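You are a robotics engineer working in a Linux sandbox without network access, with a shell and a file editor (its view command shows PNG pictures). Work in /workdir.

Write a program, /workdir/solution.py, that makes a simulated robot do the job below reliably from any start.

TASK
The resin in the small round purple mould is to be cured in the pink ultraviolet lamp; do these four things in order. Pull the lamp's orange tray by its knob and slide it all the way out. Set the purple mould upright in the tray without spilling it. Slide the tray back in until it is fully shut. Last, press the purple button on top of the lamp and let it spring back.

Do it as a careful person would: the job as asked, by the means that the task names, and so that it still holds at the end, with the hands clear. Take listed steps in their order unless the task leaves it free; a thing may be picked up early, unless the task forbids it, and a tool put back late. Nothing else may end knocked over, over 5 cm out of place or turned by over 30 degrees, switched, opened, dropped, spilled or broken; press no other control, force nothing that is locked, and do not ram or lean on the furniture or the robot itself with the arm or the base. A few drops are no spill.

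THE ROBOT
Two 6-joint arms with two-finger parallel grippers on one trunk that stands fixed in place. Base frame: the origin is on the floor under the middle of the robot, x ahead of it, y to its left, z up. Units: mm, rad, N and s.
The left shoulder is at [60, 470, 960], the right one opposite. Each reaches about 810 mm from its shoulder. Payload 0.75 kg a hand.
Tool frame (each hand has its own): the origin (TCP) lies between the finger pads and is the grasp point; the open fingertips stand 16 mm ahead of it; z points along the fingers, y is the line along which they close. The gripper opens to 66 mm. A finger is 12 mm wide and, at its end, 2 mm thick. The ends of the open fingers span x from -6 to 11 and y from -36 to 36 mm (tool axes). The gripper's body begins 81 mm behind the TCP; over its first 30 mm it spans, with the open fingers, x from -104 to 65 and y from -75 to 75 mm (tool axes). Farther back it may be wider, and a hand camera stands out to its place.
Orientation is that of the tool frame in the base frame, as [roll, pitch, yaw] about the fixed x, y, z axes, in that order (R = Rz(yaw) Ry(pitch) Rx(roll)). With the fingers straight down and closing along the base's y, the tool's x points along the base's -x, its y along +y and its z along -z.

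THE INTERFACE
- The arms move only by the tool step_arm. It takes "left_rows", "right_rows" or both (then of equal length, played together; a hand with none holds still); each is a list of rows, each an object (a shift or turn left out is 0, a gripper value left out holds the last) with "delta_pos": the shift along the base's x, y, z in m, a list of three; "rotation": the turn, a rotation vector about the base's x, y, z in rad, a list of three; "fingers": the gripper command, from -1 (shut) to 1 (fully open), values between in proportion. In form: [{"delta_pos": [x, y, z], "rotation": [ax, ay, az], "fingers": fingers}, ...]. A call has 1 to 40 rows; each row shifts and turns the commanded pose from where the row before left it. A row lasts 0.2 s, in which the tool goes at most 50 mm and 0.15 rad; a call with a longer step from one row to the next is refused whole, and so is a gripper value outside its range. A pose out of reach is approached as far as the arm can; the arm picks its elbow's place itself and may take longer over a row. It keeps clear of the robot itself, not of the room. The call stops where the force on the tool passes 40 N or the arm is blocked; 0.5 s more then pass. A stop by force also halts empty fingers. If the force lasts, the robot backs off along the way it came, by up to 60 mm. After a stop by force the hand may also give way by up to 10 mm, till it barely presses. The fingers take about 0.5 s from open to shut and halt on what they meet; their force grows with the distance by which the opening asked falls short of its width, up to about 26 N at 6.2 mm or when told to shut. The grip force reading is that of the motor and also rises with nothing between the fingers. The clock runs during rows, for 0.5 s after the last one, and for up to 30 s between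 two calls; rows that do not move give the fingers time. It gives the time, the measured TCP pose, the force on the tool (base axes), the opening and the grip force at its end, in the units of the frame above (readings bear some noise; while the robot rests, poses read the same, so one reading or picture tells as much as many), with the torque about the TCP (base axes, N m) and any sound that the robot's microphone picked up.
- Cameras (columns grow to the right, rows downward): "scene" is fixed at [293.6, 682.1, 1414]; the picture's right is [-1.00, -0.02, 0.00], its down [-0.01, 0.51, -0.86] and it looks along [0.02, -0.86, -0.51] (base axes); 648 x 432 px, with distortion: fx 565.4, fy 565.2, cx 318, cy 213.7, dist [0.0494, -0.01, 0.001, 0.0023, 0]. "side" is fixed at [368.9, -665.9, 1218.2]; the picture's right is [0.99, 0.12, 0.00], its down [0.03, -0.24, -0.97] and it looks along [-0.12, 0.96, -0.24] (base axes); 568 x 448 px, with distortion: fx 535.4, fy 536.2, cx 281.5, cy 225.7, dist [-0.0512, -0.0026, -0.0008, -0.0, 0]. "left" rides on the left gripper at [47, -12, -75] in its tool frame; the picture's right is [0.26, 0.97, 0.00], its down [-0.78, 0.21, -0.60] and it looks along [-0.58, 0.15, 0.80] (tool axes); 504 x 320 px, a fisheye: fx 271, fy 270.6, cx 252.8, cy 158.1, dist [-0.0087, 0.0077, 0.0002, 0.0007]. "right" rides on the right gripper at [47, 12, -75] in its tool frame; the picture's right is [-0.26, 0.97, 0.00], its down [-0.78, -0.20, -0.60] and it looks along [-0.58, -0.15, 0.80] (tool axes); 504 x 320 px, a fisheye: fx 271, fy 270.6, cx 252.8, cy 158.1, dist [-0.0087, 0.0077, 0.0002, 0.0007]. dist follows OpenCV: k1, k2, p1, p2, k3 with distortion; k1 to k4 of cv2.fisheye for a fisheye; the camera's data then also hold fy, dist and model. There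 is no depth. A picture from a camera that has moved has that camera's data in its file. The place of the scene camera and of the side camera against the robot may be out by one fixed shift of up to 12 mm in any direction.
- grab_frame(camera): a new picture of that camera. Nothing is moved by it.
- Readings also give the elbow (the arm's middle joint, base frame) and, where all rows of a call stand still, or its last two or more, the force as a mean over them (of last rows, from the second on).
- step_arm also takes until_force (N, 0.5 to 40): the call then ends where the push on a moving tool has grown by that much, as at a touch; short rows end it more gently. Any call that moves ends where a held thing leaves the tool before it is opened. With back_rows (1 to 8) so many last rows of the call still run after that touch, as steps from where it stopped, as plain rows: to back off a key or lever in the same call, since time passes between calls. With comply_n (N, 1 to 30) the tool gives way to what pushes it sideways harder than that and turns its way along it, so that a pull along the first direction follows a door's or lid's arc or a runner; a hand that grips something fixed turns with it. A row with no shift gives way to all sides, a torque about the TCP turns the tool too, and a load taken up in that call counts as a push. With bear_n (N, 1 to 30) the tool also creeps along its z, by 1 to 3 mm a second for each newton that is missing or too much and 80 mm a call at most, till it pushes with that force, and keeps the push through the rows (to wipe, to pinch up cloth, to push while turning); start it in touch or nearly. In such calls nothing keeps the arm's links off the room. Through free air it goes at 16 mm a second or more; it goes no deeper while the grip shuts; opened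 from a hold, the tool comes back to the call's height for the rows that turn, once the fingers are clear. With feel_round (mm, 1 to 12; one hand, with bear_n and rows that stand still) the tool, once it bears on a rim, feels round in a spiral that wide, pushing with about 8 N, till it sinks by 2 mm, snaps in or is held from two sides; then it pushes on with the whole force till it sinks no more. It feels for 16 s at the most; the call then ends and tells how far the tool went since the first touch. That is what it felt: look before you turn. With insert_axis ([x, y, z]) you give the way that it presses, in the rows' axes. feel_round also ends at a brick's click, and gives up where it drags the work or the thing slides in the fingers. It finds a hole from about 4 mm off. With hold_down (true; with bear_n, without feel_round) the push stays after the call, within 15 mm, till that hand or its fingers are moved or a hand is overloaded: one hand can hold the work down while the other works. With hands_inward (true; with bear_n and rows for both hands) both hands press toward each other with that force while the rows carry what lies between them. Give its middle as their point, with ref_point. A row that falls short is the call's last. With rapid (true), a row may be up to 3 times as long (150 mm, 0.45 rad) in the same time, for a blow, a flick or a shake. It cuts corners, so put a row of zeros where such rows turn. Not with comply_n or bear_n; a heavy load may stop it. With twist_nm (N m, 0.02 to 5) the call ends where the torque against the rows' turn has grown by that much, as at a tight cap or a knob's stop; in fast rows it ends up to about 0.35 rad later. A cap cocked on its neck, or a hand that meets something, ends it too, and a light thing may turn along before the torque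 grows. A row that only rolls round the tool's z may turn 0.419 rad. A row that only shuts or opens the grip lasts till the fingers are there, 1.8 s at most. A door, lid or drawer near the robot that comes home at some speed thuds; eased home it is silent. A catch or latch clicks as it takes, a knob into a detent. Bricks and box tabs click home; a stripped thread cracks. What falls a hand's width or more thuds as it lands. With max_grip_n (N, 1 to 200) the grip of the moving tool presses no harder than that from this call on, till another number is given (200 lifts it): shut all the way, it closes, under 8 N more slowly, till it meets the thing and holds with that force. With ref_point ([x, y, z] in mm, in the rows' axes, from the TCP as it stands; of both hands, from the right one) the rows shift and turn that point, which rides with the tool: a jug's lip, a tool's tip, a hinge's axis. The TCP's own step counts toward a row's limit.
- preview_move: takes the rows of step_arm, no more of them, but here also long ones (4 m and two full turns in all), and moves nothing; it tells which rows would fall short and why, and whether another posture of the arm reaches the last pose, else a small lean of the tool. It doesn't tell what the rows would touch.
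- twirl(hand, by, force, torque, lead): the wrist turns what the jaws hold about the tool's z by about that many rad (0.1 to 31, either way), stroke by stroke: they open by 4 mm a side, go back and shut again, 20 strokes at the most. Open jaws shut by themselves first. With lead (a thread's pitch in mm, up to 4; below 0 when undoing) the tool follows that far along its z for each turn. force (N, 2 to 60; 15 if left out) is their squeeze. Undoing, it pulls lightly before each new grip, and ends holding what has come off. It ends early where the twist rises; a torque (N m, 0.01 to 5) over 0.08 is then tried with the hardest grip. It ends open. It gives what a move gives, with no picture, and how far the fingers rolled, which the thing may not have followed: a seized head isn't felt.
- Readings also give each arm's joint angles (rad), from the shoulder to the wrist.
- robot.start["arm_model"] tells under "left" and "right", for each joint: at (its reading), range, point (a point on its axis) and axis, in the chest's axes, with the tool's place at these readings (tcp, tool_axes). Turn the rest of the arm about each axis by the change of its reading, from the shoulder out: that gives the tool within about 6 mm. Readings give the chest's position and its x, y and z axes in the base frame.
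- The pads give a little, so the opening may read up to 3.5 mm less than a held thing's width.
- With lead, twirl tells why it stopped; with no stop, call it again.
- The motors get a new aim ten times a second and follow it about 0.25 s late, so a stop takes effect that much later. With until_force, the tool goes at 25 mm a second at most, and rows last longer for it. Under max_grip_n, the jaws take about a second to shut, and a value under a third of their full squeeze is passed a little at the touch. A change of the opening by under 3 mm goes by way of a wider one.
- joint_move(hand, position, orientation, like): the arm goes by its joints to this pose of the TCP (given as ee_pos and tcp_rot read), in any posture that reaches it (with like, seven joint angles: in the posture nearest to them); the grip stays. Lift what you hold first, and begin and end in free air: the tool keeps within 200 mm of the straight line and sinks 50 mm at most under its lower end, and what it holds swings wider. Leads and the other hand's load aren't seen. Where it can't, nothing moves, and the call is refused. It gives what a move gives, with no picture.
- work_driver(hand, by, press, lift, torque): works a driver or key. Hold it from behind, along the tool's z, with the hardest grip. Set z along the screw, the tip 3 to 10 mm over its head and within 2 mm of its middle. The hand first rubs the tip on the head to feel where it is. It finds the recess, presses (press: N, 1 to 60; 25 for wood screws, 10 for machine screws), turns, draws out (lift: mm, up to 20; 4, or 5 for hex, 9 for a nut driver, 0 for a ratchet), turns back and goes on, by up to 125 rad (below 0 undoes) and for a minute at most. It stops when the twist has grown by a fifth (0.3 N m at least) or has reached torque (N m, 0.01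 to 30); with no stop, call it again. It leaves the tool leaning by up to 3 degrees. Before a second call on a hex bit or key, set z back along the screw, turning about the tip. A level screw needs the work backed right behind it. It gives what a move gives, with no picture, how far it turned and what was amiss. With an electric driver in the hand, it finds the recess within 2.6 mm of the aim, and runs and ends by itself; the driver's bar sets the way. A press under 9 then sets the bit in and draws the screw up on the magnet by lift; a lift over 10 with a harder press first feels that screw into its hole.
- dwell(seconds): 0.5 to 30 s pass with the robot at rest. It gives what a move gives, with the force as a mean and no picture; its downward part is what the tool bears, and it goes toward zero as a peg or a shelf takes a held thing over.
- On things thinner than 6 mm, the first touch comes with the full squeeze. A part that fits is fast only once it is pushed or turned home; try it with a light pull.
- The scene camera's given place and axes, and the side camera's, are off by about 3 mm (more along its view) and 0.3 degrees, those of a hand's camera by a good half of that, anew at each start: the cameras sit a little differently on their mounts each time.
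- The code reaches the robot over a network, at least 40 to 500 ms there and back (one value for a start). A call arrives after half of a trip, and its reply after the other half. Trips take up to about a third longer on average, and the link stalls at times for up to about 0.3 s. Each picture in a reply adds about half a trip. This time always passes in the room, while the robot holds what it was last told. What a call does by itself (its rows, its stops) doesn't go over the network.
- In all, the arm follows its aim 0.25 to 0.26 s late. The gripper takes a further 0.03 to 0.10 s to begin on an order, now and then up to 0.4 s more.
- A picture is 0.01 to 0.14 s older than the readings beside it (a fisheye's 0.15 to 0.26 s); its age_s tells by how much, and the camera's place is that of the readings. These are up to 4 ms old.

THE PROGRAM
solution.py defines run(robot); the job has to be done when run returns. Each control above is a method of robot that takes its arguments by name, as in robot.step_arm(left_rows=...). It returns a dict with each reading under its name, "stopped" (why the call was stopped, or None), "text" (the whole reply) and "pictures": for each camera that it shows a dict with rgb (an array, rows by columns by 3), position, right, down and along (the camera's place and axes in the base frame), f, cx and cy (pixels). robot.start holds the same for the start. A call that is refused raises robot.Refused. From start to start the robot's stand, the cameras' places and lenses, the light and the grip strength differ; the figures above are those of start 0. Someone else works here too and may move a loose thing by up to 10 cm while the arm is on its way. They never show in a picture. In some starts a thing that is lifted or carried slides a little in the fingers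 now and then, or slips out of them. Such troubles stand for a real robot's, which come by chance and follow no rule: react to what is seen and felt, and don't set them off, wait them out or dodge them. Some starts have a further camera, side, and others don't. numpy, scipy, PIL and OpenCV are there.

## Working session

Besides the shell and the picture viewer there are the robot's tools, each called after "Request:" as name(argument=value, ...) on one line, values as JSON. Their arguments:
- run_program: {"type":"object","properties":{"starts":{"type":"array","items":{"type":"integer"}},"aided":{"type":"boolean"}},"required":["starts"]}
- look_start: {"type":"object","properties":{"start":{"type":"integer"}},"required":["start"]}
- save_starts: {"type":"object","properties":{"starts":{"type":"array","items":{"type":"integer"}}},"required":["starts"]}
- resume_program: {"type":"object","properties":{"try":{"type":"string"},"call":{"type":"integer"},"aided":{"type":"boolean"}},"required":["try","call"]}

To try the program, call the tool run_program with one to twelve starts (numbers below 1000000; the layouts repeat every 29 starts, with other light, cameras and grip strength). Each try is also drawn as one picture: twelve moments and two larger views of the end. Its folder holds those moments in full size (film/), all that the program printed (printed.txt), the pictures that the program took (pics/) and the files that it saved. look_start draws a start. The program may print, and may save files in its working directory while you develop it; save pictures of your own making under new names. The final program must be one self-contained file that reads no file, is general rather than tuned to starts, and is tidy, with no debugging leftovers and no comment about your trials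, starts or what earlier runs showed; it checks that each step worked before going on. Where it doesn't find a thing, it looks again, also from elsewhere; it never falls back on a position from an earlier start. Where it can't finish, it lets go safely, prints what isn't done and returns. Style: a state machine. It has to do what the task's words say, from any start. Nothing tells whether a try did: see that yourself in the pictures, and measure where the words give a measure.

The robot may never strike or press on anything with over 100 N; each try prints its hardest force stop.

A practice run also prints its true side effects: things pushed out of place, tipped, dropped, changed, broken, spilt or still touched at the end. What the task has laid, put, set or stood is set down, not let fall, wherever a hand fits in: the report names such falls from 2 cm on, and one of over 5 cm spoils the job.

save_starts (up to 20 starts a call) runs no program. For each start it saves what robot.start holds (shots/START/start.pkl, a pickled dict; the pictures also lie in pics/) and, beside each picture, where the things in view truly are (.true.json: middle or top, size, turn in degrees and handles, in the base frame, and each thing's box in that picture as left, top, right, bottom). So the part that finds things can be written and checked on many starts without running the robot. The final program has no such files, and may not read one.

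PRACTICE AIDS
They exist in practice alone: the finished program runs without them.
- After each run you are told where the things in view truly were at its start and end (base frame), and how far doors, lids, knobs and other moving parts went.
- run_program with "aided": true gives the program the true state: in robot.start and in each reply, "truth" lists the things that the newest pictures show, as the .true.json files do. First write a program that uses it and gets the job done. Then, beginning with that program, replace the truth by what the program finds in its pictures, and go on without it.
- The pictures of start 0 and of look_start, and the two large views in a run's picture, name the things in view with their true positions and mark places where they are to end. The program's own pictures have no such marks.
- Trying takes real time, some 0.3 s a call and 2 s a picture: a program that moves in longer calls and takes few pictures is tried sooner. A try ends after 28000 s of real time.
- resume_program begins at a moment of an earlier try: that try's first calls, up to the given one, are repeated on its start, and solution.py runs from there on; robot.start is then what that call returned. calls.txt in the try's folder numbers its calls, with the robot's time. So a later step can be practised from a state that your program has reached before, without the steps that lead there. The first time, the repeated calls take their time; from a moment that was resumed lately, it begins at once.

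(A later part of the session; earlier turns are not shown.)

```bash
cd /workdir; cat > summ.py <<'E'
import pickle,json,glob,os,numpy as np
def truth(i):
    T={}
    for f in glob.glob(f'shots/{i}/pics/*.true.json'):
        for t in json.load(open(f))['things']: T[t['name']]=t
    return T
if __name__=='__main__':
  for i in sorted(map(int,os.listdir('shots'))):
    s=pickle.load(open(f'shots/{i}/start.pkl','rb'))
    T=truth(i)
    print('==',i,list(s['pictures']), 'L',s['left_ee_pos'],'R',s['right_ee_pos'],'chest',s['chest position'], 'scene',s['pictures']['scene']['position'],s['pictures']['scene']['along'])
    for n in ['ultraviolet lamp','ultraviolet lamp drawer','ultraviolet lamp tray','ultraviolet lamp key','charm mould']:
        t=dict(T.get(n,{})); t.pop('box',0); t.pop('name',0)
        print('  ',n[-6:],t)
    print('   others',[(n,t.get('centre')) for n,t in T.items() if 'lamp' not in n and 'charm' not in n and 'dial' not in n and 'door' not in n])
E
python3 summ.py | head -150
```

```text
== 0 ['scene', 'right', 'left', 'side'] L [291.1, 201.8, 1117.5] R [280.0, -76.4, 1136.4] chest [0.1, 0.0, 960.1] scene [ 293.6  682.1 1414. ] [ 0.0171 -0.8612 -0.508 ]
   t lamp {'centre': [540.0, 120.0, 907.0], 'size': [200.0, 150.0, 95.0], 'yaw': -90.0, 'tilt': 0, 'foot_top_z': [860.0, 955.0]}
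   drawer {'centre': [481.0, 120.0, 884.0], 'handles': [[411.0, 120.0, 900.0]], 'moves': 'slides', 'axis': [-1.0, 0.0, 0.0], 'now': 30.0, 'shut_open': [0.0, 110.0]}
   p tray {'top': [490.0, 120.0, 876.0], 'size': [140.0, 90.0], 'yaw': -90.0}
   mp key {'centre': [500.0, 60.0, 958.0], 'handles': [[500.0, 60.0, 962.0]], 'moves': 'slides', 'axis': [0.0, 0.0, -1.0], 'now': -0.0, 'shut_open': [0.0, 3.0]}
    mould {'centre': [355.0, -80.0, 869.0], 'size': [54.0, 53.0, 18.0], 'yaw': -90.0, 'tilt': 0, 'foot_top_z': [860.0, 878.0]}
   others [('coaster mould', [355.0, 285.0, 871.0]), ('lid', [360.0, -340.0, 973.0]), ('ultraviolet resin bottle', [360.0, -340.0, 919.0]), ('bottle warmer', [530.0, -200.0, 902.0]), ('curing cabinet', [540.0, 500.0, 970.0])]
== 1 ['scene', 'right', 'left', 'side'] L [280.9, 73.5, 1115.8] R [260.7, -127.5, 1117.2] chest [0.0, 0.0, 959.9] scene [ 256.6 -677.7 1434.4] [ 0.1233  0.8439 -0.5222]
   t lamp {'centre': [590.0, 20.0, 907.0], 'size': [200.0, 150.0, 95.0], 'yaw': -90.0, 'tilt': 0, 'foot_top_z': [860.0, 955.0]}
   drawer {'centre': [531.0, 20.0, 884.0], 'handles': [[461.0, 20.0, 900.0]], 'moves': 'slides', 'axis': [-1.0, 0.0, 0.0], 'now': 30.0, 'shut_open': [0.0, 110.0]}
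   p tray {'top': [540.0, 20.0, 876.0], 'size': [140.0, 90.0], 'yaw': -90.0}
   mp key {'centre': [550.0, -40.0, 958.0], 'handles': [[550.0, -40.0, 962.0]], 'moves': 'slides', 'axis': [0.0, 0.0, -1.0], 'now': -0.0, 'shut_open': [0.0, 3.0]}
    mould {'centre': [405.0, -180.0, 869.0], 'size': [54.0, 53.0, 18.0], 'yaw': -90.0, 'tilt': 0, 'foot_top_z': [860.0, 878.0]}
   others [('coaster mould', [405.0, 185.0, 871.0]), ('ultraviolet resin bottle', [410.0, -440.0, 919.0]), ('bottle warmer', [580.0, -300.0, 902.0])]
== 2 ['scene', 'right', 'left', 'side'] L [261.8, 125.5, 1145.5] R [281.1, -74.0, 1116.4] chest [-0.2, 0.1, 960.0] scene [ 265.3  486.2 1591.6] [ 0.1738 -0.6655 -0.7259]
   t lamp {'centre': [590.0, 70.0, 907.0], 'size': [200.0, 150.0, 95.0], 'yaw': -90.0, 'tilt': 0, 'foot_top_z': [860.0, 955.0]}
   drawer {'centre': [531.0, 70.0, 884.0], 'handles': [[461.0, 70.0, 900.0]], 'moves': 'slides', 'axis': [-1.0, 0.0, 0.0], 'now': 30.0, 'shut_open': [0.0, 110.0]}
   p tray {'top': [540.0, 70.0, 876.0], 'size': [140.0, 90.0], 'yaw': -90.0}
   mp key {'centre': [550.0, 10.0, 958.0], 'handles': [[550.0, 10.0, 962.0]], 'moves': 'slides', 'axis': [0.0, 0.0, -1.0], 'now': -0.0, 'shut_open': [0.0, 3.0]}
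    mould {'centre': [405.0, -130.0, 869.0], 'size': [54.0, 53.0, 18.0], 'yaw': -90.0, 'tilt': 0, 'foot_top_z': [860.0, 878.0]}
   others [('coaster mould', [405.0, 235.0, 871.0]), ('lid', [410.0, -390.0, 973.0]), ('ultraviolet resin bottle', [410.0, -390.0, 919.0]), ('bottle warmer', [580.0, -250.0, 902.0])]
== 3 ['scene', 'right', 'left', 'side'] L [302.1, 185.4, 1116.6] R [278.6, -81.3, 1138.4] chest [-0.1, -0.0, 960.0] scene [ 188.3 -501.1 1540.9] [ 0.1518  0.74   -0.6553]
   t lamp {'centre': [540.0, 120.0, 907.0], 'size': [200.0, 150.0, 95.0], 'yaw': -90.0, 'tilt': 0, 'foot_top_z': [860.0, 955.0]}
   drawer {'centre': [481.0, 120.0, 884.0], 'handles': [[411.0, 120.0, 900.0]], 'moves': 'slides', 'axis': [-1.0, 0.0, 0.0], 'now': 30.0, 'shut_open': [0.0, 110.0]}
   p tray {'top': [490.0, 120.0, 876.0], 'size': [140.0, 90.0], 'yaw': -90.0}
   mp key {'centre': [500.0, 60.0, 958.0], 'handles': [[500.0, 60.0, 962.0]], 'moves': 'slides', 'axis': [0.0, 0.0, -1.0], 'now': -0.0, 'shut_open': [0.0, 3.0]}
    mould {'centre': [355.0, -80.0, 869.0], 'size': [54.0, 53.0, 18.0], 'yaw': -90.0, 'tilt': 0, 'foot_top_z': [860.0, 878.0]}
   others [('coaster mould', [355.0, 285.0, 871.0]), ('lid', [360.0, -340.0, 973.0]), ('ultraviolet resin bottle', [360.0, -340.0, 919.0]), ('bottle warmer', [530.0, -200.0, 902.0]), ('curing cabinet', [540.0, 500.0, 970.0])]
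== 4 ['scene', 'right', 'left', 'side'] L [273.9, 97.4, 1117.2] R [260.7, -127.8, 1138.9] chest [-0.1, 0.0, 960.1] scene [ 218.  -467.9 1649.2] [ 0.1775  0.5795 -0.7954]
   t lamp {'centre': [590.0, 20.0, 907.0], 'size': [200.0, 150.0, 95.0], 'yaw': -90.0, 'tilt': 0, 'foot_top_z': [860.0, 955.0]}
   drawer {'centre': [531.0, 20.0, 884.0], 'handles': [[461.0, 20.0, 900.0]], 'moves': 'slides', 'axis': [-1.0, 0.0, 0.0], 'now': 30.0, 'shut_open': [0.0, 110.0]}
   p tray {'top': [540.0, 20.0, 876.0], 'size': [140.0, 90.0], 'yaw': -90.0}
   mp key {'centre': [550.0, -40.0, 958.0], 'handles': [[550.0, -40.0, 962.0]], 'moves': 'slides', 'axis': [0.0, 0.0, -1.0], 'now': -0.0, 'shut_open': [0.0, 3.0]}
    mould {'centre': [405.0, -180.0, 869.0], 'size': [54.0, 53.0, 18.0], 'yaw': -90.0, 'tilt': 0, 'foot_top_z': [860.0, 878.0]}
   others [('coaster mould', [405.0, 185.0, 871.0]), ('lid', [410.0, -440.0, 973.0]), ('ultraviolet resin bottle', [410.0, -440.0, 919.0]), ('bottle warmer', [580.0, -300.0, 902.0]), ('curing cabinet', [590.0, 400.0, 970.0])]
== 5 ['scene', 'right', 'left', 'side'] L [313.4, 165.4, 1117.1] R [276.4, -88.0, 1116.1] chest [0.1, 0.0, 960.0] scene [ 669.6  462.9 1543.2] [-0.3923 -0.5931 -0.7031]
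   t lamp {'centre': [590.0, 70.0, 907.0], 'size': [200.0, 150.0, 95.0], 'yaw': -90.0, 'tilt': 0, 'foot_top_z': [860.0, 955.0]}
   drawer {'centre': [531.0, 70.0, 884.0], 'handles': [[461.0, 70.0, 900.0]], 'moves': 'slides', 'axis': [-1.0, 0.0, 0.0], 'now': 30.0, 'shut_open': [0.0, 110.0]}
   p tray {'top': [540.0, 70.0, 876.0], 'size': [140.0, 90.0], 'yaw': -90.0}
   mp key {'centre': [550.0, 10.0, 958.0], 'handles': [[550.0, 10.0, 962.0]], 'moves': 'slides', 'axis': [0.0, 0.0, -1.0], 'now': -0.0, 'shut_open': [0.0, 3.0]}
    mould {'centre': [405.0, -130.0, 869.0], 'size': [54.0, 53.0, 18.0], 'yaw': -90.0, 'tilt': 0, 'foot_top_z': [860.0, 878.0]}
   others [('coaster mould', [405.0, 235.0, 871.0]), ('lid', [410.0, -390.0, 973.0]), ('ultraviolet resin bottle', [410.0, -390.0, 919.0]), ('curing cabinet', [590.0, 450.0, 970.0]), ('bottle warmer', [580.0, -250.0, 902.0])]
== 6 ['scene', 'right', 'left', 'side'] L [332.1, 255.0, 1117.8] R [282.9, -65.0, 1115.5] chest [-0.1, 0.0, 960.1] scene [ 255.7 -778.1 1731. ] [ 0.0426  0.7622 -0.6459]
   t lamp {'centre': [540.0, 120.0, 907.0], 'size': [200.0, 150.0, 95.0], 'yaw': -90.0, 'tilt': 0, 'foot_top_z': [860.0, 955.0]}
   drawer {'centre': [481.0, 120.0, 884.0], 'handles': [[411.0, 120.0, 900.0]], 'moves': 'slides', 'axis': [-1.0, 0.0, 0.0], 'now': 30.0, 'shut_open': [0.0, 110.0]}
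   p tray {'top': [490.0, 120.0, 876.0], 'size': [140.0, 90.0], 'yaw': -90.0}
   mp key {'centre': [500.0, 60.0, 958.0], 'handles': [[500.0, 60.0, 962.0]], 'moves': 'slides', 'axis': [0.0, 0.0, -1.0], 'now': -0.0, 'shut_open': [0.0, 3.0]}
    mould {'centre': [355.0, -80.0, 869.0], 'size': [54.0, 53.0, 18.0], 'yaw': -90.0, 'tilt': 0, 'foot_top_z': [860.0, 878.0]}
   others [('coaster mould', [355.0, 285.0, 871.0]), ('lid', [360.0, -340.0, 973.0]), ('curing cabinet', [540.0, 500.0, 970.0]), ('ultraviolet resin bottle', [360.0, -340.0, 919.0]), ('bottle warmer', [530.0, -200.0, 902.0])]
== 7 ['scene', 'right', 'left', 'side'] L [275.0, 93.7, 1116.1] R [271.6, -101.5, 1116.4] chest [0.1, 0.0, 960.0] scene [  76.8 -541.6 1524.5] [ 0.3509  0.7009 -0.6211]
   t lamp {'centre': [590.0, 20.0, 907.0], 'size': [200.0, 150.0, 95.0], 'yaw': -90.0, 'tilt': 0, 'foot_top_z': [860.0, 955.0]}
   drawer {'centre': [531.0, 20.0, 884.0], 'handles': [[461.0, 20.0, 900.0]], 'moves': 'slides', 'axis': [-1.0, 0.0, 0.0], 'now': 30.0, 'shut_open': [0.0, 110.0]}
   p tray {'top': [540.0, 20.0, 876.0], 'size': [140.0, 90.0], 'yaw': -90.0}
   mp key {'centre': [550.0, -40.0, 958.0], 'handles': [[550.0, -40.0, 962.0]], 'moves': 'slides', 'axis': [0.0, 0.0, -1.0], 'now': -0.0, 'shut_open': [0.0, 3.0]}
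    mould {'centre': [405.0, -180.0, 869.0], 'size': [54.0, 53.0, 18.0], 'yaw': -90.0, 'tilt': 0, 'foot_top_z': [860.0, 878.0]}
   others [('coaster mould', [405.0, 185.0, 871.0]), ('lid', [410.0, -440.0, 973.0]), ('ultraviolet resin bottle', [410.0, -440.0, 919.0]), ('bottle warmer', [580.0, -300.0, 902.0]), ('curing cabinet', [590.0, 400.0, 970.0])]
== 8 ['scene', 'right', 'left', 'side'] L [264.4, 120.0, 1138.9] R [277.2, -86.3, 1116.7] chest [0.1, -0.0, 959.9] scene [ 217.7 -410.  1656. ] [ 0.1795  0.5687 -0.8027]
   t lamp {'centre': [590.0, 70.0, 907.0], 'size': [200.0, 150.0, 95.0], 'yaw': -90.0, 'tilt': 0, 'foot_top_z': [860.0, 955.0]}
   drawer {'centre': [531.0, 70.0, 884.0], 'handles': [[461.0, 70.0, 900.0]], 'moves': 'slides', 'axis': [-1.0, 0.0, 0.0], 'now': 30.0, 'shut_open': [0.0, 110.0]}
   p tray {'top': [540.0, 70.0, 876.0], 'size': [140.0, 90.0], 'yaw': -90.0}
   mp key {'centre': [550.0, 10.0, 958.0], 'handles': [[550.0, 10.0, 962.0]], 'moves': 'slides', 'axis': [0.0, 0.0, -1.0], 'now': -0.0, 'shut_open': [0.0, 3.0]}
    mould {'centre': [405.0, -130.0, 869.0], 'size': [54.0, 53.0, 18.0], 'yaw': -90.0, 'tilt': 0, 'foot_top_z': [860.0, 878.0]}
   others [('coaster mould', [405.0, 235.0, 871.0]), ('lid', [410.0, -390.0, 973.0]), ('ultraviolet resin bottle', [410.0, -390.0, 919.0]), ('bottle warmer', [580.0, -250.0, 902.0])]
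== 9 ['scene', 'right', 'left', 'side'] L [291.2, 203.3, 1117.4] R [286.1, -50.6, 1115.4] chest [-0.0, -0.2, 960.0] scene [  45.9  906.4 1652.5] [ 0.2326 -0.802  -0.5502]
   t lamp {'centre': [540.0, 120.0, 907.0], 'size': [200.0, 150.0, 95.0], 'yaw': -90.0, 'tilt': 0, 'foot_top_z': [860.0, 955.0]}
   drawer {'centre': [481.0, 120.0, 884.0], 'handles': [[411.0, 120.0, 900.0]], 'moves': 'slides', 'axis': [-1.0, 0.0, 0.0], 'now': 30.0, 'shut_open': [0.0, 110.0]}
   p tray {'top': [490.0, 120.0, 876.0], 'size': [140.0, 90.0], 'yaw': -90.0}
   mp key {'centre': [500.0, 60.0, 958.0], 'handles': [[500.0, 60.0, 962.0]], 'moves': 'slides', 'axis': [0.0, 0.0, -1.0], 'now': -0.0, 'shut_open': [0.0, 3.0]}
    mould {'centre': [355.0, -80.0, 869.0], 'size': [54.0, 53.0, 18.0], 'yaw': -90.0, 'tilt': 0, 'foot_top_z': [860.0, 878.0]}
   others [('coaster mould', [355.0, 285.0, 871.0]), ('lid', [360.0, -340.0, 973.0]), ('ultraviolet resin bottle', [360.0, -340.0, 919.0]), ('bottle warmer', [530.0, -200.0, 902.0]), ('curing cabinet', [540.0, 500.0, 970.0])]
== 10 ['scene', 'right', 'left', 'side'] L [275.7, 91.0, 1116.5] R [264.0, -119.5, 1116.7] chest [0.1, 0.0, 959.9] scene [ 165.4 -485.4 1621.6] [ 0.2424  0.6146 -0.7507]
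   t lamp {'centre': [590.0, 20.0, 907.0], 'size': [200.0, 150.0, 95.0], 'yaw': -90.0, 'tilt': 0, 'foot_top_z': [860.0, 955.0]}
   drawer {'centre': [531.0, 20.0, 884.0], 'handles': [[461.0, 20.0, 900.0]], 'moves': 'slides', 'axis': [-1.0, 0.0, 0.0], 'now': 30.0, 'shut_open': [0.0, 110.0]}
   p tray {'top': [540.0, 20.0, 876.0], 'size': [140.0, 90.0], 'yaw': -90.0}
   mp key {'centre': [550.0, -40.0, 958.0], 'handles': [[550.0, -40.0, 962.0]], 'moves': 'slides', 'axis': [0.0, 0.0, -1.0], 'now': -0.0, 'shut_open': [0.0, 3.0]}
    mould {'centre': [405.0, -180.0, 869.0], 'size': [54.0, 53.0, 18.0], 'yaw': -90.0, 'tilt': 0, 'foot_top_z': [860.0, 878.0]}
   others [('coaster mould', [405.0, 185.0, 871.0]), ('lid', [410.0, -440.0, 973.0]), ('ultraviolet resin bottle', [410.0, -440.0, 919.0]), ('bottle warmer', [580.0, -300.0, 902.0]), ('curing cabinet', [590.0, 400.0, 970.0])]
== 11 ['scene', 'right', 'left', 'side'] L [306.7, 178.6, 1149.8] R [271.2, -102.7, 1116.0] chest [-0.0, 0.2, 960.0] scene [  21.  -754.3 1744.6] [ 0.295   0.7132 -0.6358]
   t lamp {'centre': [590.0, 70.0, 907.0], 'size': [200.0, 150.0, 95.0], 'yaw': -90.0, 'tilt': 0, 'foot_top_z': [860.0, 955.0]}
   drawer {'centre': [531.0, 70.0, 884.0], 'handles': [[461.0, 70.0, 900.0]], 'moves': 'slides', 'axis': [-1.0, 0.0, 0.0], 'now': 30.0, 'shut_open': [0.0, 110.0]}
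   p tray {'top': [540.0, 70.0, 876.0], 'size': [140.0, 90.0], 'yaw': -90.0}
   mp key {'centre': [550.0, 10.0, 958.0], 'handles': [[550.0, 10.0, 962.0]], 'moves': 'slides', 'axis': [0.0, 0.0, -1.0], 'now': -0.0, 'shut_open': [0.0, 3.0]}
    mould {'centre': [405.0, -130.0, 869.0], 'size': [54.0, 53.0, 18.0], 'yaw': -90.0, 'tilt': 0, 'foot_top_z': [860.0, 878.0]}
   others [('coaster mould', [405.0, 235.0, 871.0]), ('lid', [410.0, -390.0, 973.0]), ('ultraviolet resin bottle', [410.0, -390.0, 919.0]), ('bottle warmer', [580.0, -250.0, 902.0]), ('curing cabinet', [590.0, 450.0, 970.0])]
== 12 ['scene', 'right', 'left', 'side'] L [295.7, 196.5, 1117.9] R [281.4, -71.2, 1116.4] chest [-0.1, 0.1, 960.2] scene [  65.  -788.8 1704.2] [ 0.211   0.7723 -0.5992]
   t lamp {'centre': [540.0, 120.0, 907.0], 'size': [200.0, 150.0, 95.0], 'yaw': -90.0, 'tilt': 0, 'foot_top_z': [860.0, 955.0]}
   drawer {'centre': [481.0, 120.0, 884.0], 'handles': [[411.0, 120.0, 900.0]], 'moves': 'slides', 'axis': [-1.0, 0.0, 0.0], 'now': 30.0, 'shut_open': [0.0, 110.0]}
   p tray {'top': [490.0, 120.0, 876.0], 'size': [140.0, 90.0], 'yaw': -90.0}
   mp key {'centre': [500.0, 60.0, 958.0], 'handles': [[500.0, 60.0, 962.0]], 'moves': 'slides', 'axis': [0.0, 0.0, -1.0], 'now': -0.0, 'shut_open': [0.0, 3.0]}
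    mould {'centre': [355.0, -80.0, 869.0], 'size': [54.0, 53.0, 18.0], 'yaw': -90.0, 'tilt': 0, 'foot_top_z': [860.0, 878.0]}
   others [('coaster mould', [355.0, 285.0, 871.0]), ('lid', [360.0, -340.0, 973.0]), ('ultraviolet resin bottle', [360.0, -340.0, 919.0]), ('bottle warmer', [530.0, -200.0, 902.0]), ('curing cabinet', [540.0, 500.0, 970.0])]
== 13 ['scene', 'right', 'left', 'side'] L [266.2, 115.6, 1116.7] R [311.0, -169.9, 1141.9] chest [0.1, 0.1, 960.2] scene [ 331.6  575.2 1442.4] [ 0.0232 -0.8412 -0.5403]
   t lamp {'centre': [590.0, 20.0, 907.0], 'size': [200.0, 150.0, 95.0], 'yaw': -90.0, 'tilt': 0, 'foot_top_z': [860.0, 955.0]}
   drawer {'centre': [531.0, 20.0, 884.0], 'handles': [[461.0, 20.0, 900.0]], 'moves': 'slides', 'axis': [-1.0, 0.0, 0.0], 'now': 30.0, 'shut_open': [0.0, 110.0]}
   p tray {'top': [540.0, 20.0, 876.0], 'size': [140.0, 90.0], 'yaw': -90.0}
   mp key {'centre': [550.0, -40.0, 958.0], 'handles': [[550.0, -40.0, 962.0]], 'moves': 'slides', 'axis': [0.0, 0.0, -1.0], 'now': -0.0, 'shut_open': [0.0, 3.0]}
    mould {'centre': [405.0, -180.0, 869.0], 'size': [54.0, 53.0, 18.0], 'yaw': -90.0, 'tilt': 0, 'foot_top_z': [860.0, 878.0]}
   others [('coaster mould', [405.0, 185.0, 871.0]), ('lid', [410.0, -440.0, 973.0]), ('ultraviolet resin bottle', [410.0, -440.0, 919.0]), ('bottle warmer', [580.0, -300.0, 902.0]), ('curing cabinet', [590.0, 400.0, 970.0])]
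== 14 ['scene', 'right', 'left', 'side'] L [256.1, 136.4, 1138.2] R [271.2, -103.6, 1116.5] chest [-0.0, 0.1, 960.1] scene [ 206.  -622.3 1425.5] [ 0.3319  0.8    -0.4999]
   t lamp {'centre': [590.0, 70.0, 907.0], 'size': [200.0, 150.0, 95.0], 'yaw': -90.0, 'tilt': 0, 'foot_top_z': [860.0, 955.0]}
   drawer {'centre': [531.0, 70.0, 884.0], 'handles': [[461.0, 70.0, 900.0]], 'moves': 'slides', 'axis': [-1.0, 0.0, 0.0], 'now': 30.0, 'shut_open': [0.0, 110.0]}
   p tray {'top': [540.0, 70.0, 876.0], 'size': [140.0, 90.0], 'yaw': -90.0}
   mp key {'centre': [550.0, 10.0, 958.0], 'handles': [[550.0, 10.0, 962.0]], 'moves': 'slides', 'axis': [0.0, 0.0, -1.0], 'now': -0.0, 'shut_open': [0.0, 3.0]}
    mould {'centre': [405.0, -130.0, 869.0], 'size': [54.0, 53.0, 18.0], 'yaw': -90.0, 'tilt': 0, 'foot_top_z': [860.0, 878.0]}
   others [('coaster mould', [405.0, 235.0, 871.0]), ('lid', [410.0, -390.0, 973.0]), ('ultraviolet resin bottle', [410.0, -390.0, 919.0]), ('bottle warmer', [580.0, -250.0, 902.0])]
== 15 ['scene', 'right', 'left', 'side'] L [299.1, 189.9, 1117.1] R [276.2, -88.6, 1116.5] chest [-0.0, 0.2, 960.0] scene [ 617.   494.3 1543.4] [-0.3869 -0.5897 -0.7089]
   t lamp {'centre': [540.0, 120.0, 907.0], 'size': [200.0, 150.0, 95.0], 'yaw': -90.0, 'tilt': 0, 'foot_top_z': [860.0, 955.0]}
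   drawer {'centre': [481.0, 120.0, 884.0], 'handles': [[411.0, 120.0, 900.0]], 'moves': 'slides', 'axis': [-1.0, 0.0, 0.0], 'now': 30.0, 'shut_open': [0.0, 110.0]}
   p tray {'top': [490.0, 120.0, 876.0], 'size': [140.0, 90.0], 'yaw': -90.0}
   mp key {'centre': [500.0, 60.0, 958.0], 'handles': [[500.0, 60.0, 962.0]], 'moves': 'slides', 'axis': [0.0, 0.0, -1.0], 'now': -0.0, 'shut_open': [0.0, 3.0]}
    mould {'centre': [355.0, -80.0, 869.0], 'size': [54.0, 53.0, 18.0], 'yaw': -90.0, 'tilt': 0, 'foot_top_z': [860.0, 878.0]}
   others [('coaster mould', [355.0, 285.0, 871.0]), ('lid', [360.0, -340.0, 973.0]), ('ultraviolet resin bottle', [360.0, -340.0, 919.0]), ('bottle warmer', [530.0, -200.0, 902.0]), ('curing cabinet', [540.0, 500.0, 970.0])]
== 16 ['scene', 'right', 'left', 'side'] L [280.9, 73.3, 1115.9] R [303.7, -182.6, 1116.9] chest [0.0, -0.2, 960.0] scene [ 101.2 -848.9 1750.9] [ 0.2192  0.7378 -0.6384]
   t lamp {'centre': [590.0, 20.0, 907.0], 'size': [200.0, 150.0, 95.0], 'yaw': -90.0, 'tilt': 0, 'foot_top_z': [860.0, 955.0]}
   drawer {'centre': [531.0, 20.0, 884.0], 'handles': [[461.0, 20.0, 900.0]], 'moves': 'slides', 'axis': [-1.0, 0.0, 0.0], 'now': 30.0, 'shut_open': [0.0, 110.0]}
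   p tray {'top': [540.0, 20.0, 876.0], 'size': [140.0, 90.0], 'yaw': -90.0}
   mp key {'centre': [550.0, -40.0, 958.0], 'handles': [[550.0, -40.0, 962.0]], 'moves': 'slides', 'axis': [0.0, 0.0, -1.0], 'now': -0.0, 'shut_open': [0.0, 3.0]}
    mould {'centre': [405.0, -180.0, 869.0], 'size': [54.0, 53.0, 18.0], 'yaw': -90.0, 'tilt': 0, 'foot_top_z': [860.0, 878.0]}
   others [('coaster mould', [405.0, 185.0, 871.0]), ('lid', [410.0, -440.0, 973.0]), ('ultraviolet resin bottle', [410.0, -440.0, 919.0]), ('bottle warmer', [580.0, -300.0, 902.0])]
== 17 ['scene', 'right', 'left', 'side'] L [267.7, 114.0, 1116.7] R [277.3, -86.4, 1115.8] chest [0.0, -0.2, 960.1] scene [  79.9  828.6 1683.9] [ 0.2465 -0.7784 -0.5774]
   t lamp {'centre': [590.0, 70.0, 907.0], 'size': [200.0, 150.0, 95.0], 'yaw': -90.0, 'tilt': 0, 'foot_top_z': [860.0, 955.0]}
   drawer {'centre': [531.0, 70.0, 884.0], 'handles': [[461.0, 70.0, 900.0]], 'moves': 'slides', 'axis': [-1.0, 0.0, 0.0], 'now': 30.0, 'shut_open': [0.0, 110.0]}
   p tray {'top': [540.0, 70.0, 876.0], 'size': [140.0, 90.0], 'yaw': -90.0}
   mp key {'centre': [550.0, 10.0, 958.0], 'handles': [[550.0, 10.0, 962.0]], 'moves': 'slides', 'axis': [0.0, 0.0, -1.0], 'now': -0.0, 'shut_open': [0.0, 3.0]}
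    mould {'centre': [405.0, -130.0, 869.0], 'size': [54.0, 53.0, 18.0], 'yaw': -90.0, 'tilt': 0, 'foot_top_z': [860.0, 878.0]}
   others [('coaster mould', [405.0, 235.0, 871.0]), ('lid', [410.0, -390.0, 973.0]), ('ultraviolet resin bottle', [410.0, -390.0, 919.0]), ('bottle warmer', [580.0, -250.0, 902.0])]
== 18 ['scene', 'right', 'left', 'side'] L [266.3, 115.8, 1116.6] R [311.3, -169.0, 1116.3] chest [0.1, 0.1, 960.1] scene [ 347.7 -538.3 1604.1] [ 0.1585  0.6387 -0.753 ]
   t lamp {'centre': [590.0, 20.0, 907.0], 'size': [200.0, 150.0, 95.0], 'yaw': -90.0, 'tilt': 0, 'foot_top_z': [860.0, 955.0]}
   drawer {'centre': [531.0, 20.0, 884.0], 'handles': [[461.0, 20.0, 900.0]], 'moves': 'slides', 'axis': [-1.0, 0.0, 0.0], 'now': 30.0, 'shut_open': [0.0, 110.0]}
   p tray {'top': [540.0, 20.0, 876.0], 'size': [140.0, 90.0], 'yaw': -90.0}
   mp key {'centre': [550.0, -40.0, 958.0], 'handles': [[550.0, -40.0, 962.0]], 'moves': 'slides', 'axis': [0.0, 0.0, -1.0], 'now': -0.0, 'shut_open': [0.0, 3.0]}
    mould {'centre': [405.0, -180.0, 869.0], 'size': [54.0, 53.0, 18.0], 'yaw': -90.0, 'tilt': 0, 'foot_top_z': [860.0, 878.0]}
   others [('coaster mould', [405.0, 185.0, 871.0]), ('lid', [410.0, -440.0, 973.0]), ('ultraviolet resin bottle', [410.0, -440.0, 919.0]), ('bottle warmer', [580.0, -300.0, 902.0]), ('curing cabinet', [590.0, 400.0, 970.0])]
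== 19 ['scene', 'right', 'left', 'side'] L [310.3, 171.8, 1154.5] R [273.6, -96.3, 1116.4] chest [-0.1, -0.1, 960.1] scene [  85.3  766.  1780.8] [ 0.239  -0.7139 -0.6583]
   t lamp {'centre': [590.0, 70.0, 907.0], 'size': [200.0, 150.0, 95.0], 'yaw': -90.0, 'tilt': 0, 'foot_top_z': [860.0, 955.0]}
   drawer {'centre': [531.0, 70.0, 884.0], 'handles': [[461.0, 70.0, 900.0]], 'moves': 'slides', 'axis': [-1.0, 0.0, 0.0], 'now': 30.0, 'shut_open': [0.0, 110.0]}
   p tray {'top': [540.0, 70.0, 876.0], 'size': [140.0, 90.0], 'yaw': -90.0}
   mp key {'centre': [550.0, 10.0, 958.0], 'handles': [[550.0, 10.0, 962.0]], 'moves': 'slides', 'axis': [0.0, 0.0, -1.0], 'now': -0.0, 'shut_open': [0.0, 3.0]}
    mould {'centre': [405.0, -130.0, 869.0], 'size': [54.0, 53.0, 18.0], 'yaw': -90.0, 'tilt': 0, 'foot_top_z': [860.0, 878.0]}
   others [('coaster mould', [405.0, 235.0, 871.0]), ('lid', [410.0, -390.0, 973.0]), ('ultraviolet resin bottle', [410.0, -390.0, 919.0]), ('bottle warmer', [580.0, -250.0, 902.0]), ('curing cabinet', [590.0, 450.0, 970.0])]
== 20 ['scene', 'right', 'left', 'side'] L [266.5, 114.7, 1116.8] R [265.9, -116.2, 1116.4] chest [-0.1, -0.0, 960.0] scene [ 205.8 -639.5 1459.5] [ 0.3359  0.7663 -0.5477]
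   t lamp {'centre': [590.0, 20.0, 907.0], 'size': [200.0, 150.0, 95.0], 'yaw': -90.0, 'tilt': 0, 'foot_top_z': [860.0, 955.0]}
   drawer {'centre': [531.0, 20.0, 884.0], 'handles': [[461.0, 20.0, 900.0]], 'moves': 'slides', 'axis': [-1.0, 0.0, 0.0], 'now': 30.0, 'shut_open': [0.0, 110.0]}
   p tray {'top': [540.0, 20.0, 876.0], 'size': [140.0, 90.0], 'yaw': -90.0}
   mp key {'centre': [550.0, -40.0, 958.0], 'handles': [[550.0, -40.0, 962.0]], 'moves': 'slides', 'axis': [0.0, 0.0, -1.0], 'now': -0.0, 'shut_open': [0.0, 3.0]}
    mould {'centre': [405.0, -180.0, 869.0], 'size': [54.0, 53.0, 18.0], 'yaw': -90.0, 'tilt': 0, 'foot_top_z': [860.0, 878.0]}
   others [('coaster mould', [405.0, 185.0, 871.0]), ('ultraviolet resin bottle', [410.0, -440.0, 919.0]), ('bottle warmer', [580.0, -300.0, 902.0]), ('curing cabinet', [590.0, 400.0, 970.0])]
== 21 ['scene', 'right', 'left', 'side'] L [309.9, 172.5, 1117.0] R [272.2, -99.9, 1139.7] chest [0.1, 0.0, 959.9] scene [  89.  -536.7 1467.4] [ 0.3381  0.759  -0.5563]
   t lamp {'centre': [590.0, 70.0, 907.0], 'size': [200.0, 150.0, 95.0], 'yaw': -90.0, 'tilt': 0, 'foot_top_z': [860.0, 955.0]}
   drawer {'centre': [531.0, 70.0, 884.0], 'handles': [[461.0, 70.0, 900.0]], 'moves': 'slides', 'axis': [-1.0, 0.0, 0.0], 'now': 30.0, 'shut_open': [0.0, 110.0]}Traceback (most recent call last):
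  File "/workdir/summ.py", line 15, in <module>
    print('   others',[(n,t.get('centre')) for n,t in T.items() if 'lamp' not in n and 'charm' not in n and 'dial' not in n and 'door' not in n])
    ~~~~~^^^^^^^^^^^^^^^^^^^^^^^^^^^^^^^^^^^^^^^^^^^^^^^^^^^^^^^^^^^^^^^^^^^^^^^^^^^^^^^^^^^^^^^^^^^^^^^^^^^^^^^^^^^^^^^^^^^^^^^^^^^^^^^^^^^^^^^^
BrokenPipeError: [Errno 32] Broken pipe
```

```bash
cd /workdir; python3 - <<'E'
from summ import *
import collections
C=collections.defaultdict(list)
for i in range(40):
    T=truth(i); s=pickle.load(open(f'shots/{i}/start.pkl','rb'))
    l=T['ultraviolet lamp']; m=T['charm mould']
    C[(tuple(l['centre']),l['yaw'],tuple(m['centre']),T['ultraviolet lamp drawer']['now'],len(s['pictures']))].append(i)
for k,v in C.items(): print(k,v)
import cv2
for name,cam,rng in [('m_scene','scene',range(1,13)),('m_side','side',range(1,13))]:
    ims=[]
    for i in rng:
        s=pickle.load(open(f'shots/{i}/start.pkl','rb'))
        im=s['pictures'][cam]['rgb']
        ims.append(cv2.resize(im,(486,324)))
    M=np.vstack([np.hstack(ims[j:j+4]) for j in range(0,12,4)])
    cv2.imwrite(f'/tmp/{name}.png',M[...,::-1])
print({i:[(c,p['rgb'].shape[:2],p['f'],p['model']) for c,p in pickle.load(open(f'shots/{i}/start.pkl','rb'))['pictures'].items()] for i in (1,2,3,30)})
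E
```

```text
((540.0, 120.0, 907.0), -90.0, (355.0, -80.0, 869.0), 30.0, 4) [0, 3, 6, 9, 12, 15, 29, 32, 35, 38]
((590.0, 20.0, 907.0), -90.0, (405.0, -180.0, 869.0), 30.0, 4) [1, 4, 7, 10, 13, 16, 18, 20, 22, 24, 30, 33, 36, 39]
((590.0, 70.0, 907.0), -90.0, (405.0, -130.0, 869.0), 30.0, 4) [2, 5, 8, 11, 14, 17, 19, 21, 23, 25, 26, 27, 28, 31, 34, 37]
{1: [('scene', (432, 648), 556.2, 'radial'), ('right', (320, 504), 271.0, 'fisheye'), ('left', (320, 504), 271.0, 'fisheye'), ('side', (448, 568), 571.1, 'radial')], 2: [('scene', (432, 648), 577.2, 'radial'), ('right', (320, 504), 271.0, 'fisheye'), ('left', (320, 504), 271.0, 'fisheye'), ('side', (448, 568), 555.1, 'radial')], 3: [('scene', (432, 648), 577.2, 'radial'), ('right', (320, 504), 271.0, 'fisheye'), ('left', (320, 504), 271.0, 'fisheye'), ('side', (448, 568), 571.1, 'radial')], 30: [('scene', (432, 648), 577.2, 'radial'), ('right', (320, 504), 271.0, 'fisheye'), ('left', (320, 504), 271.0, 'fisheye'), ('side', (448, 568), 568.5, 'radial')]}
```

View /tmp/m_scene.png

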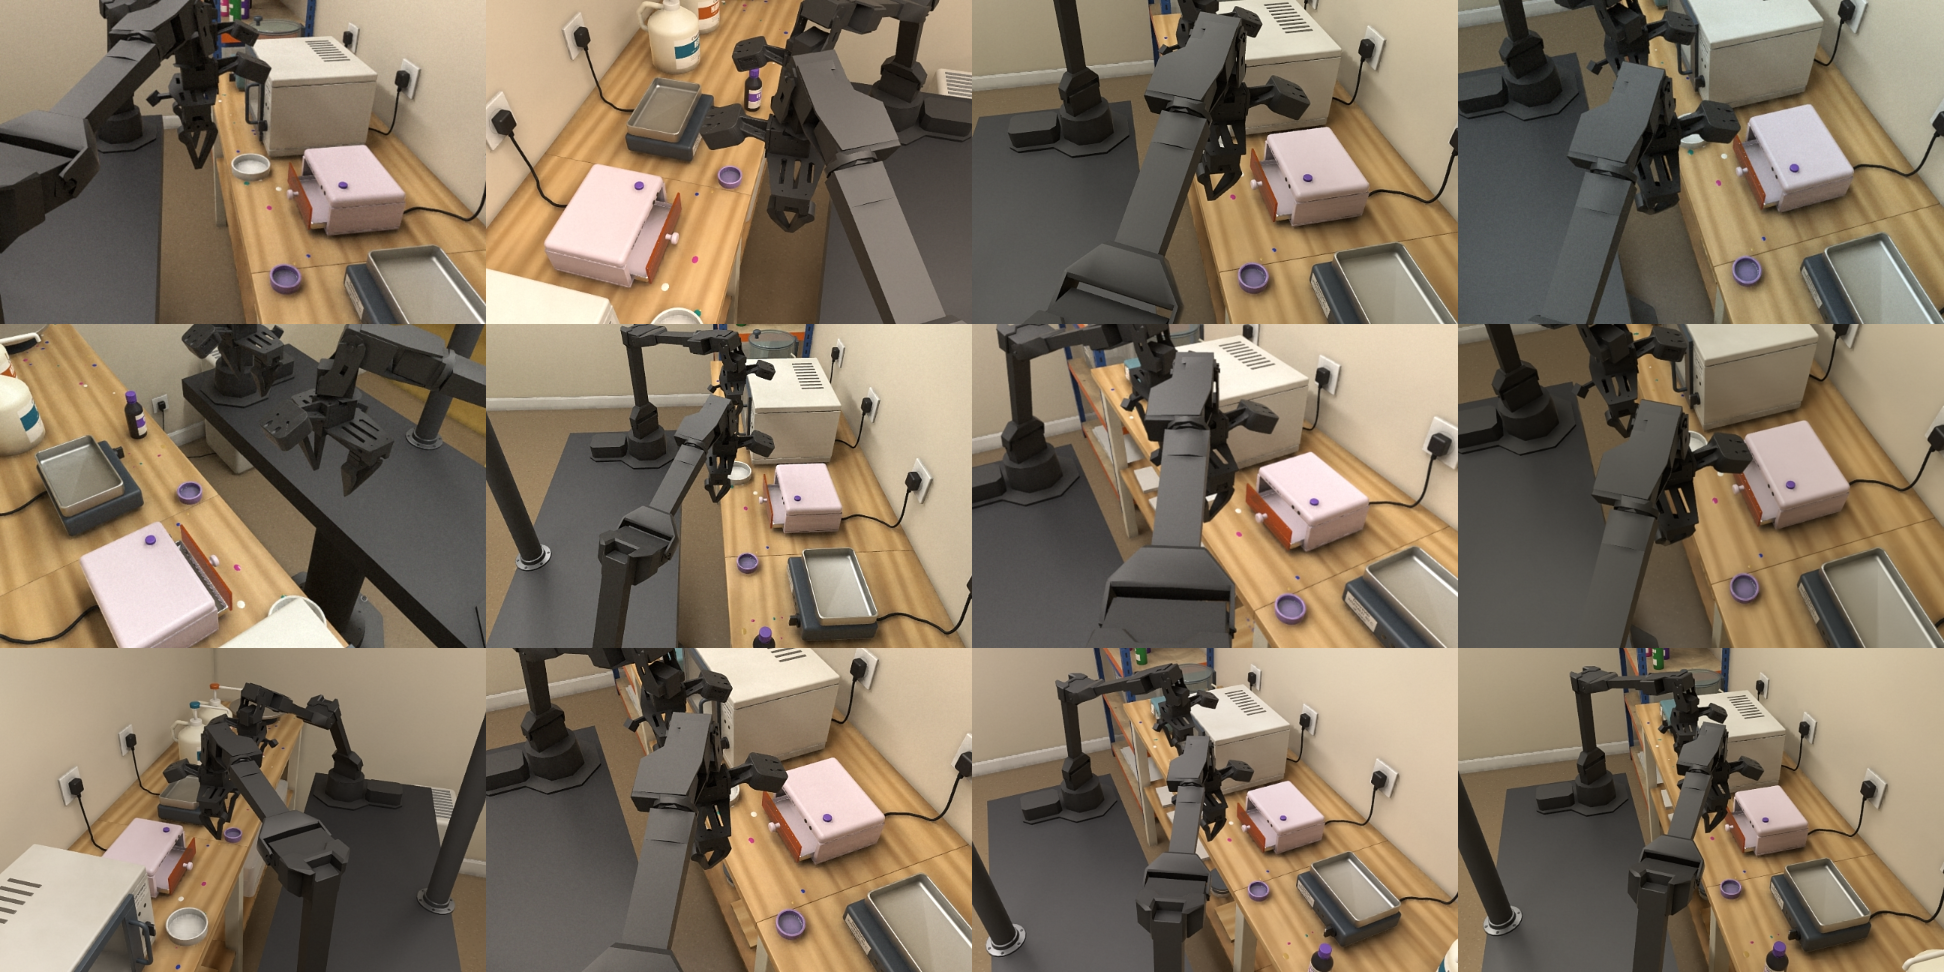

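```bash
cd /workdir; cat > geo.py <<'E'
import numpy as np, cv2, pickle
def project(p,P):
    P=np.atleast_2d(np.asarray(P,float))
    R=np.array([p['right'],p['down'],p['along']],float)
    Q=(P-np.array(p['position']))@R.T
    d=np.array(p['dist'],float)
    if p['model']=='fisheye':
        r=np.hypot(Q[:,0],Q[:,1]); th=np.arctan2(r,Q[:,2])
        td=th*(1+d[0]*th**2+d[1]*th**4+d[2]*th**6+d[3]*th**8)
        x=Q[:,0]/np.maximum(r,1e-9)*td; y=Q[:,1]/np.maximum(r,1e-9)*td
    else:
        a=Q[:,0]/Q[:,2]; b=Q[:,1]/Q[:,2]; r2=a*a+b*b
        k=1+d[0]*r2+d[1]*r2**2+d[4]*r2**3
        x=a*k+2*d[2]*a*b+d[3]*(r2+2*a*a); y=b*k+d[2]*(r2+2*b*b)+2*d[3]*a*b
    return np.c_[p['f']*x+p['cx'],p['fy']*y+p['cy']]
def load(i): return pickle.load(open(f'/workdir/shots/{i}/start.pkl','rb'))
def crop(p,P,half,scale):
    u,v=project(p,P)[0]
    im=cv2.getRectSubPix(p['rgb'],(2*half,2*half),(float(u),float(v)))
    return cv2.resize(im,None,fx=scale,fy=scale,interpolation=cv2.INTER_CUBIC)
E
python3 - <<'E'
from geo import *; from summ import truth
ims=[]
for i,c in [(1,'scene'),(2,'scene'),(10,'scene'),(0,'side'),(1,'side'),(2,'side')]:
    s=load(i);T=truth(i)
    ims.append(crop(s['pictures'][c],np.array(T['ultraviolet lamp drawer']['centre'])+[0,0,15],100,3))
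cv2.imwrite('/tmp/a.png',np.vstack([np.hstack(ims[:3]),np.hstack(ims[3:])])[...,::-1])
E
```

```text
(no output)
```

View /tmp/a.png

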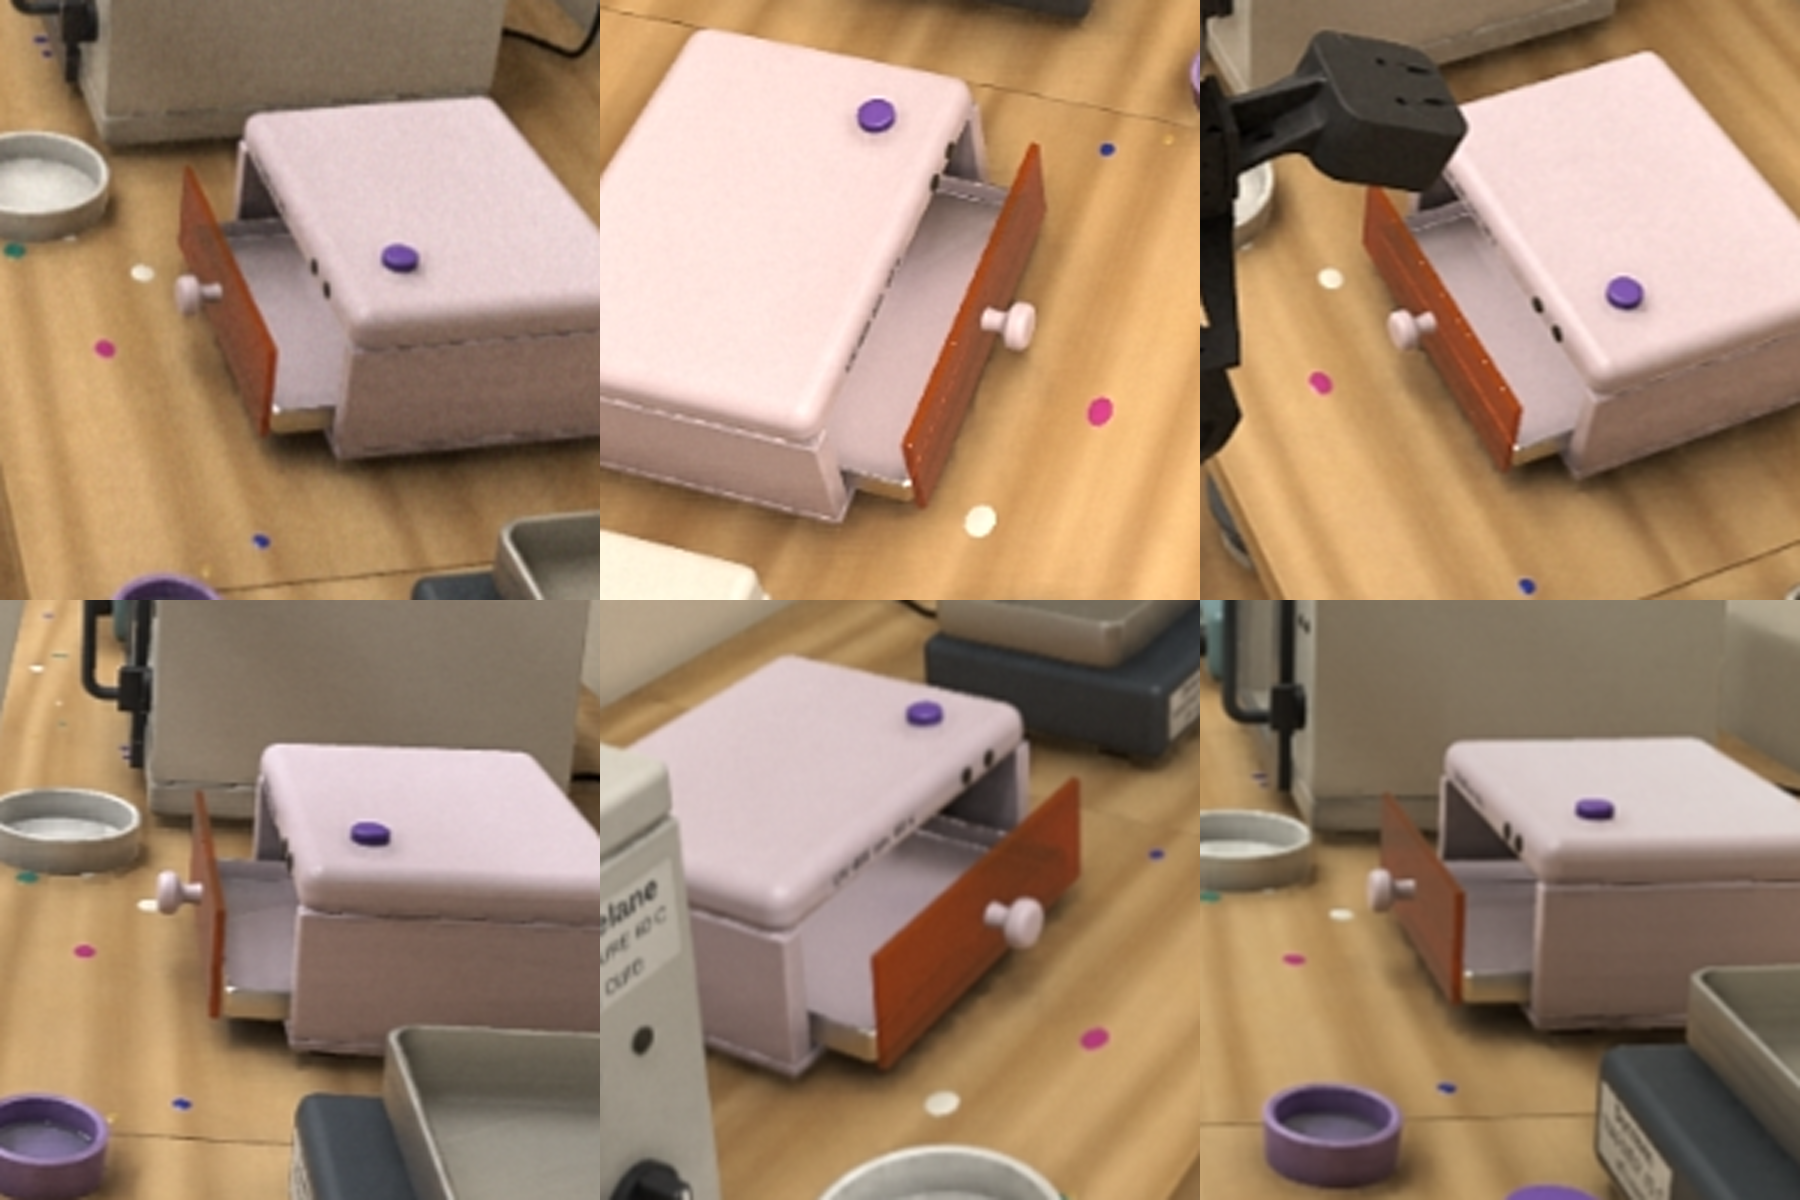

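```bash
cd /workdir; mkdir -p dev; cat > dev/xlib.py <<'E'
import numpy as np, pickle, time
from scipy.spatial.transform import Rotation as Rot
np.set_printoptions(precision=1,suppress=True,linewidth=200)
def att(az,tilt,roll=0):
    return (Rot.from_euler('z',az,degrees=True)*Rot.from_euler('y',-tilt,degrees=True)).as_matrix()@np.diag([-1.,1,-1])@Rot.from_euler('z',roll,degrees=True).as_matrix()
class X:
    def __init__(s,robot):
        s.r=robot; s.last=robot.start; s.log=[('start',robot.start,None)]
        s.cmd={h:s.pose(h) for h in('left','right')}
    def pose(s,h):
        return np.array(s.last[h+'_ee_pos'],float),Rot.from_euler('xyz',s.last[h+'_tcp_rot']).as_matrix()
    def rec(s,tag,r,h=None):
        if 'left_ee_pos' in r: s.last=r
        s.log.append((tag,r,dict(s.cmd)))
        if h:
            p,R=s.pose(h); c,C=s.cmd[h]
            print(len(s.log)-1,tag,h,'t',r['time_s'],'p',p,'err',p-c,'rot',np.degrees(Rot.from_matrix(R@C.T).as_rotvec()),'F',r[h+'_contact_force'],'w',r[h+'_grip_width'],r[h+'_gripper_force'],r['stopped'],list(r.get('pictures',{})))
        return r
    def go(s,h,p=None,R=None,f=None,step=30,hold=0,tag='go',**k):
        c,C=s.cmd[h]
        p=c if p is None else np.array(p,float); R=C if R is None else R
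        w=Rot.from_matrix(R@C.T).as_rotvec()
        n=int(max(1,np.ceil(np.linalg.norm(p-c)/step),np.ceil(np.linalg.norm(w)/.12)))
        rows=[dict(delta_pos=list((p-c)/n/1000),rotation=list(w/n)) for _ in range(n)]+[dict(delta_pos=[0,0,0]) for _ in range(hold)]
        if f is not None: rows[0]['fingers']=f
        s.cmd[h]=(p,R)
        return s.rec(tag,s.r.step_arm(**{h+'_rows':rows},**k),h)
    def pic(s,*cams,tag='pic'):
        for c in cams: r=s.rec(tag+':'+c,s.r.grab_frame(camera=c))
        return r
    def save(s):
        pickle.dump([(t,dict(r),c) for t,r,c in s.log],open('log.pkl','wb'))
E
cat > dev/e1.py <<'E'
def run(robot):
    x=X(robot)
    try:
        print(robot.start.keys())
        r=x.go('right',[330,-250,1100],att(0,0)); print(r['text']); print(r.keys())
        r=x.go('right'); r=x.go('right'); 
        r=x.pic('side'); print(r['text']); print(r.keys())
        x.go('right',R=att(90,0)); x.pic('side')
        x.go('right',f=-1,hold=4); x.pic('side','right')
        x.go('right',f=0.55,hold=4); x.pic('side','right')
        x.go('right',[355,-200,1000],att(90,35),f=1); x.pic('right','side','scene')
        x.go('right',[355,-130,950],att(90,35)); x.pic('right','side','scene')
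        x.go('left',[330,120,1000],att(0,40)); x.pic('left','side','scene')
        x.go('left',[360,120,950],att(0,40)); x.pic('left','side','scene')
        r=robot.preview_move(left_rows=[dict(delta_pos=[0.4,0,0])]); print(r)
    finally: x.save()
E
cat dev/xlib.py dev/e1.py > solution.py
```

```text
(no output)
```

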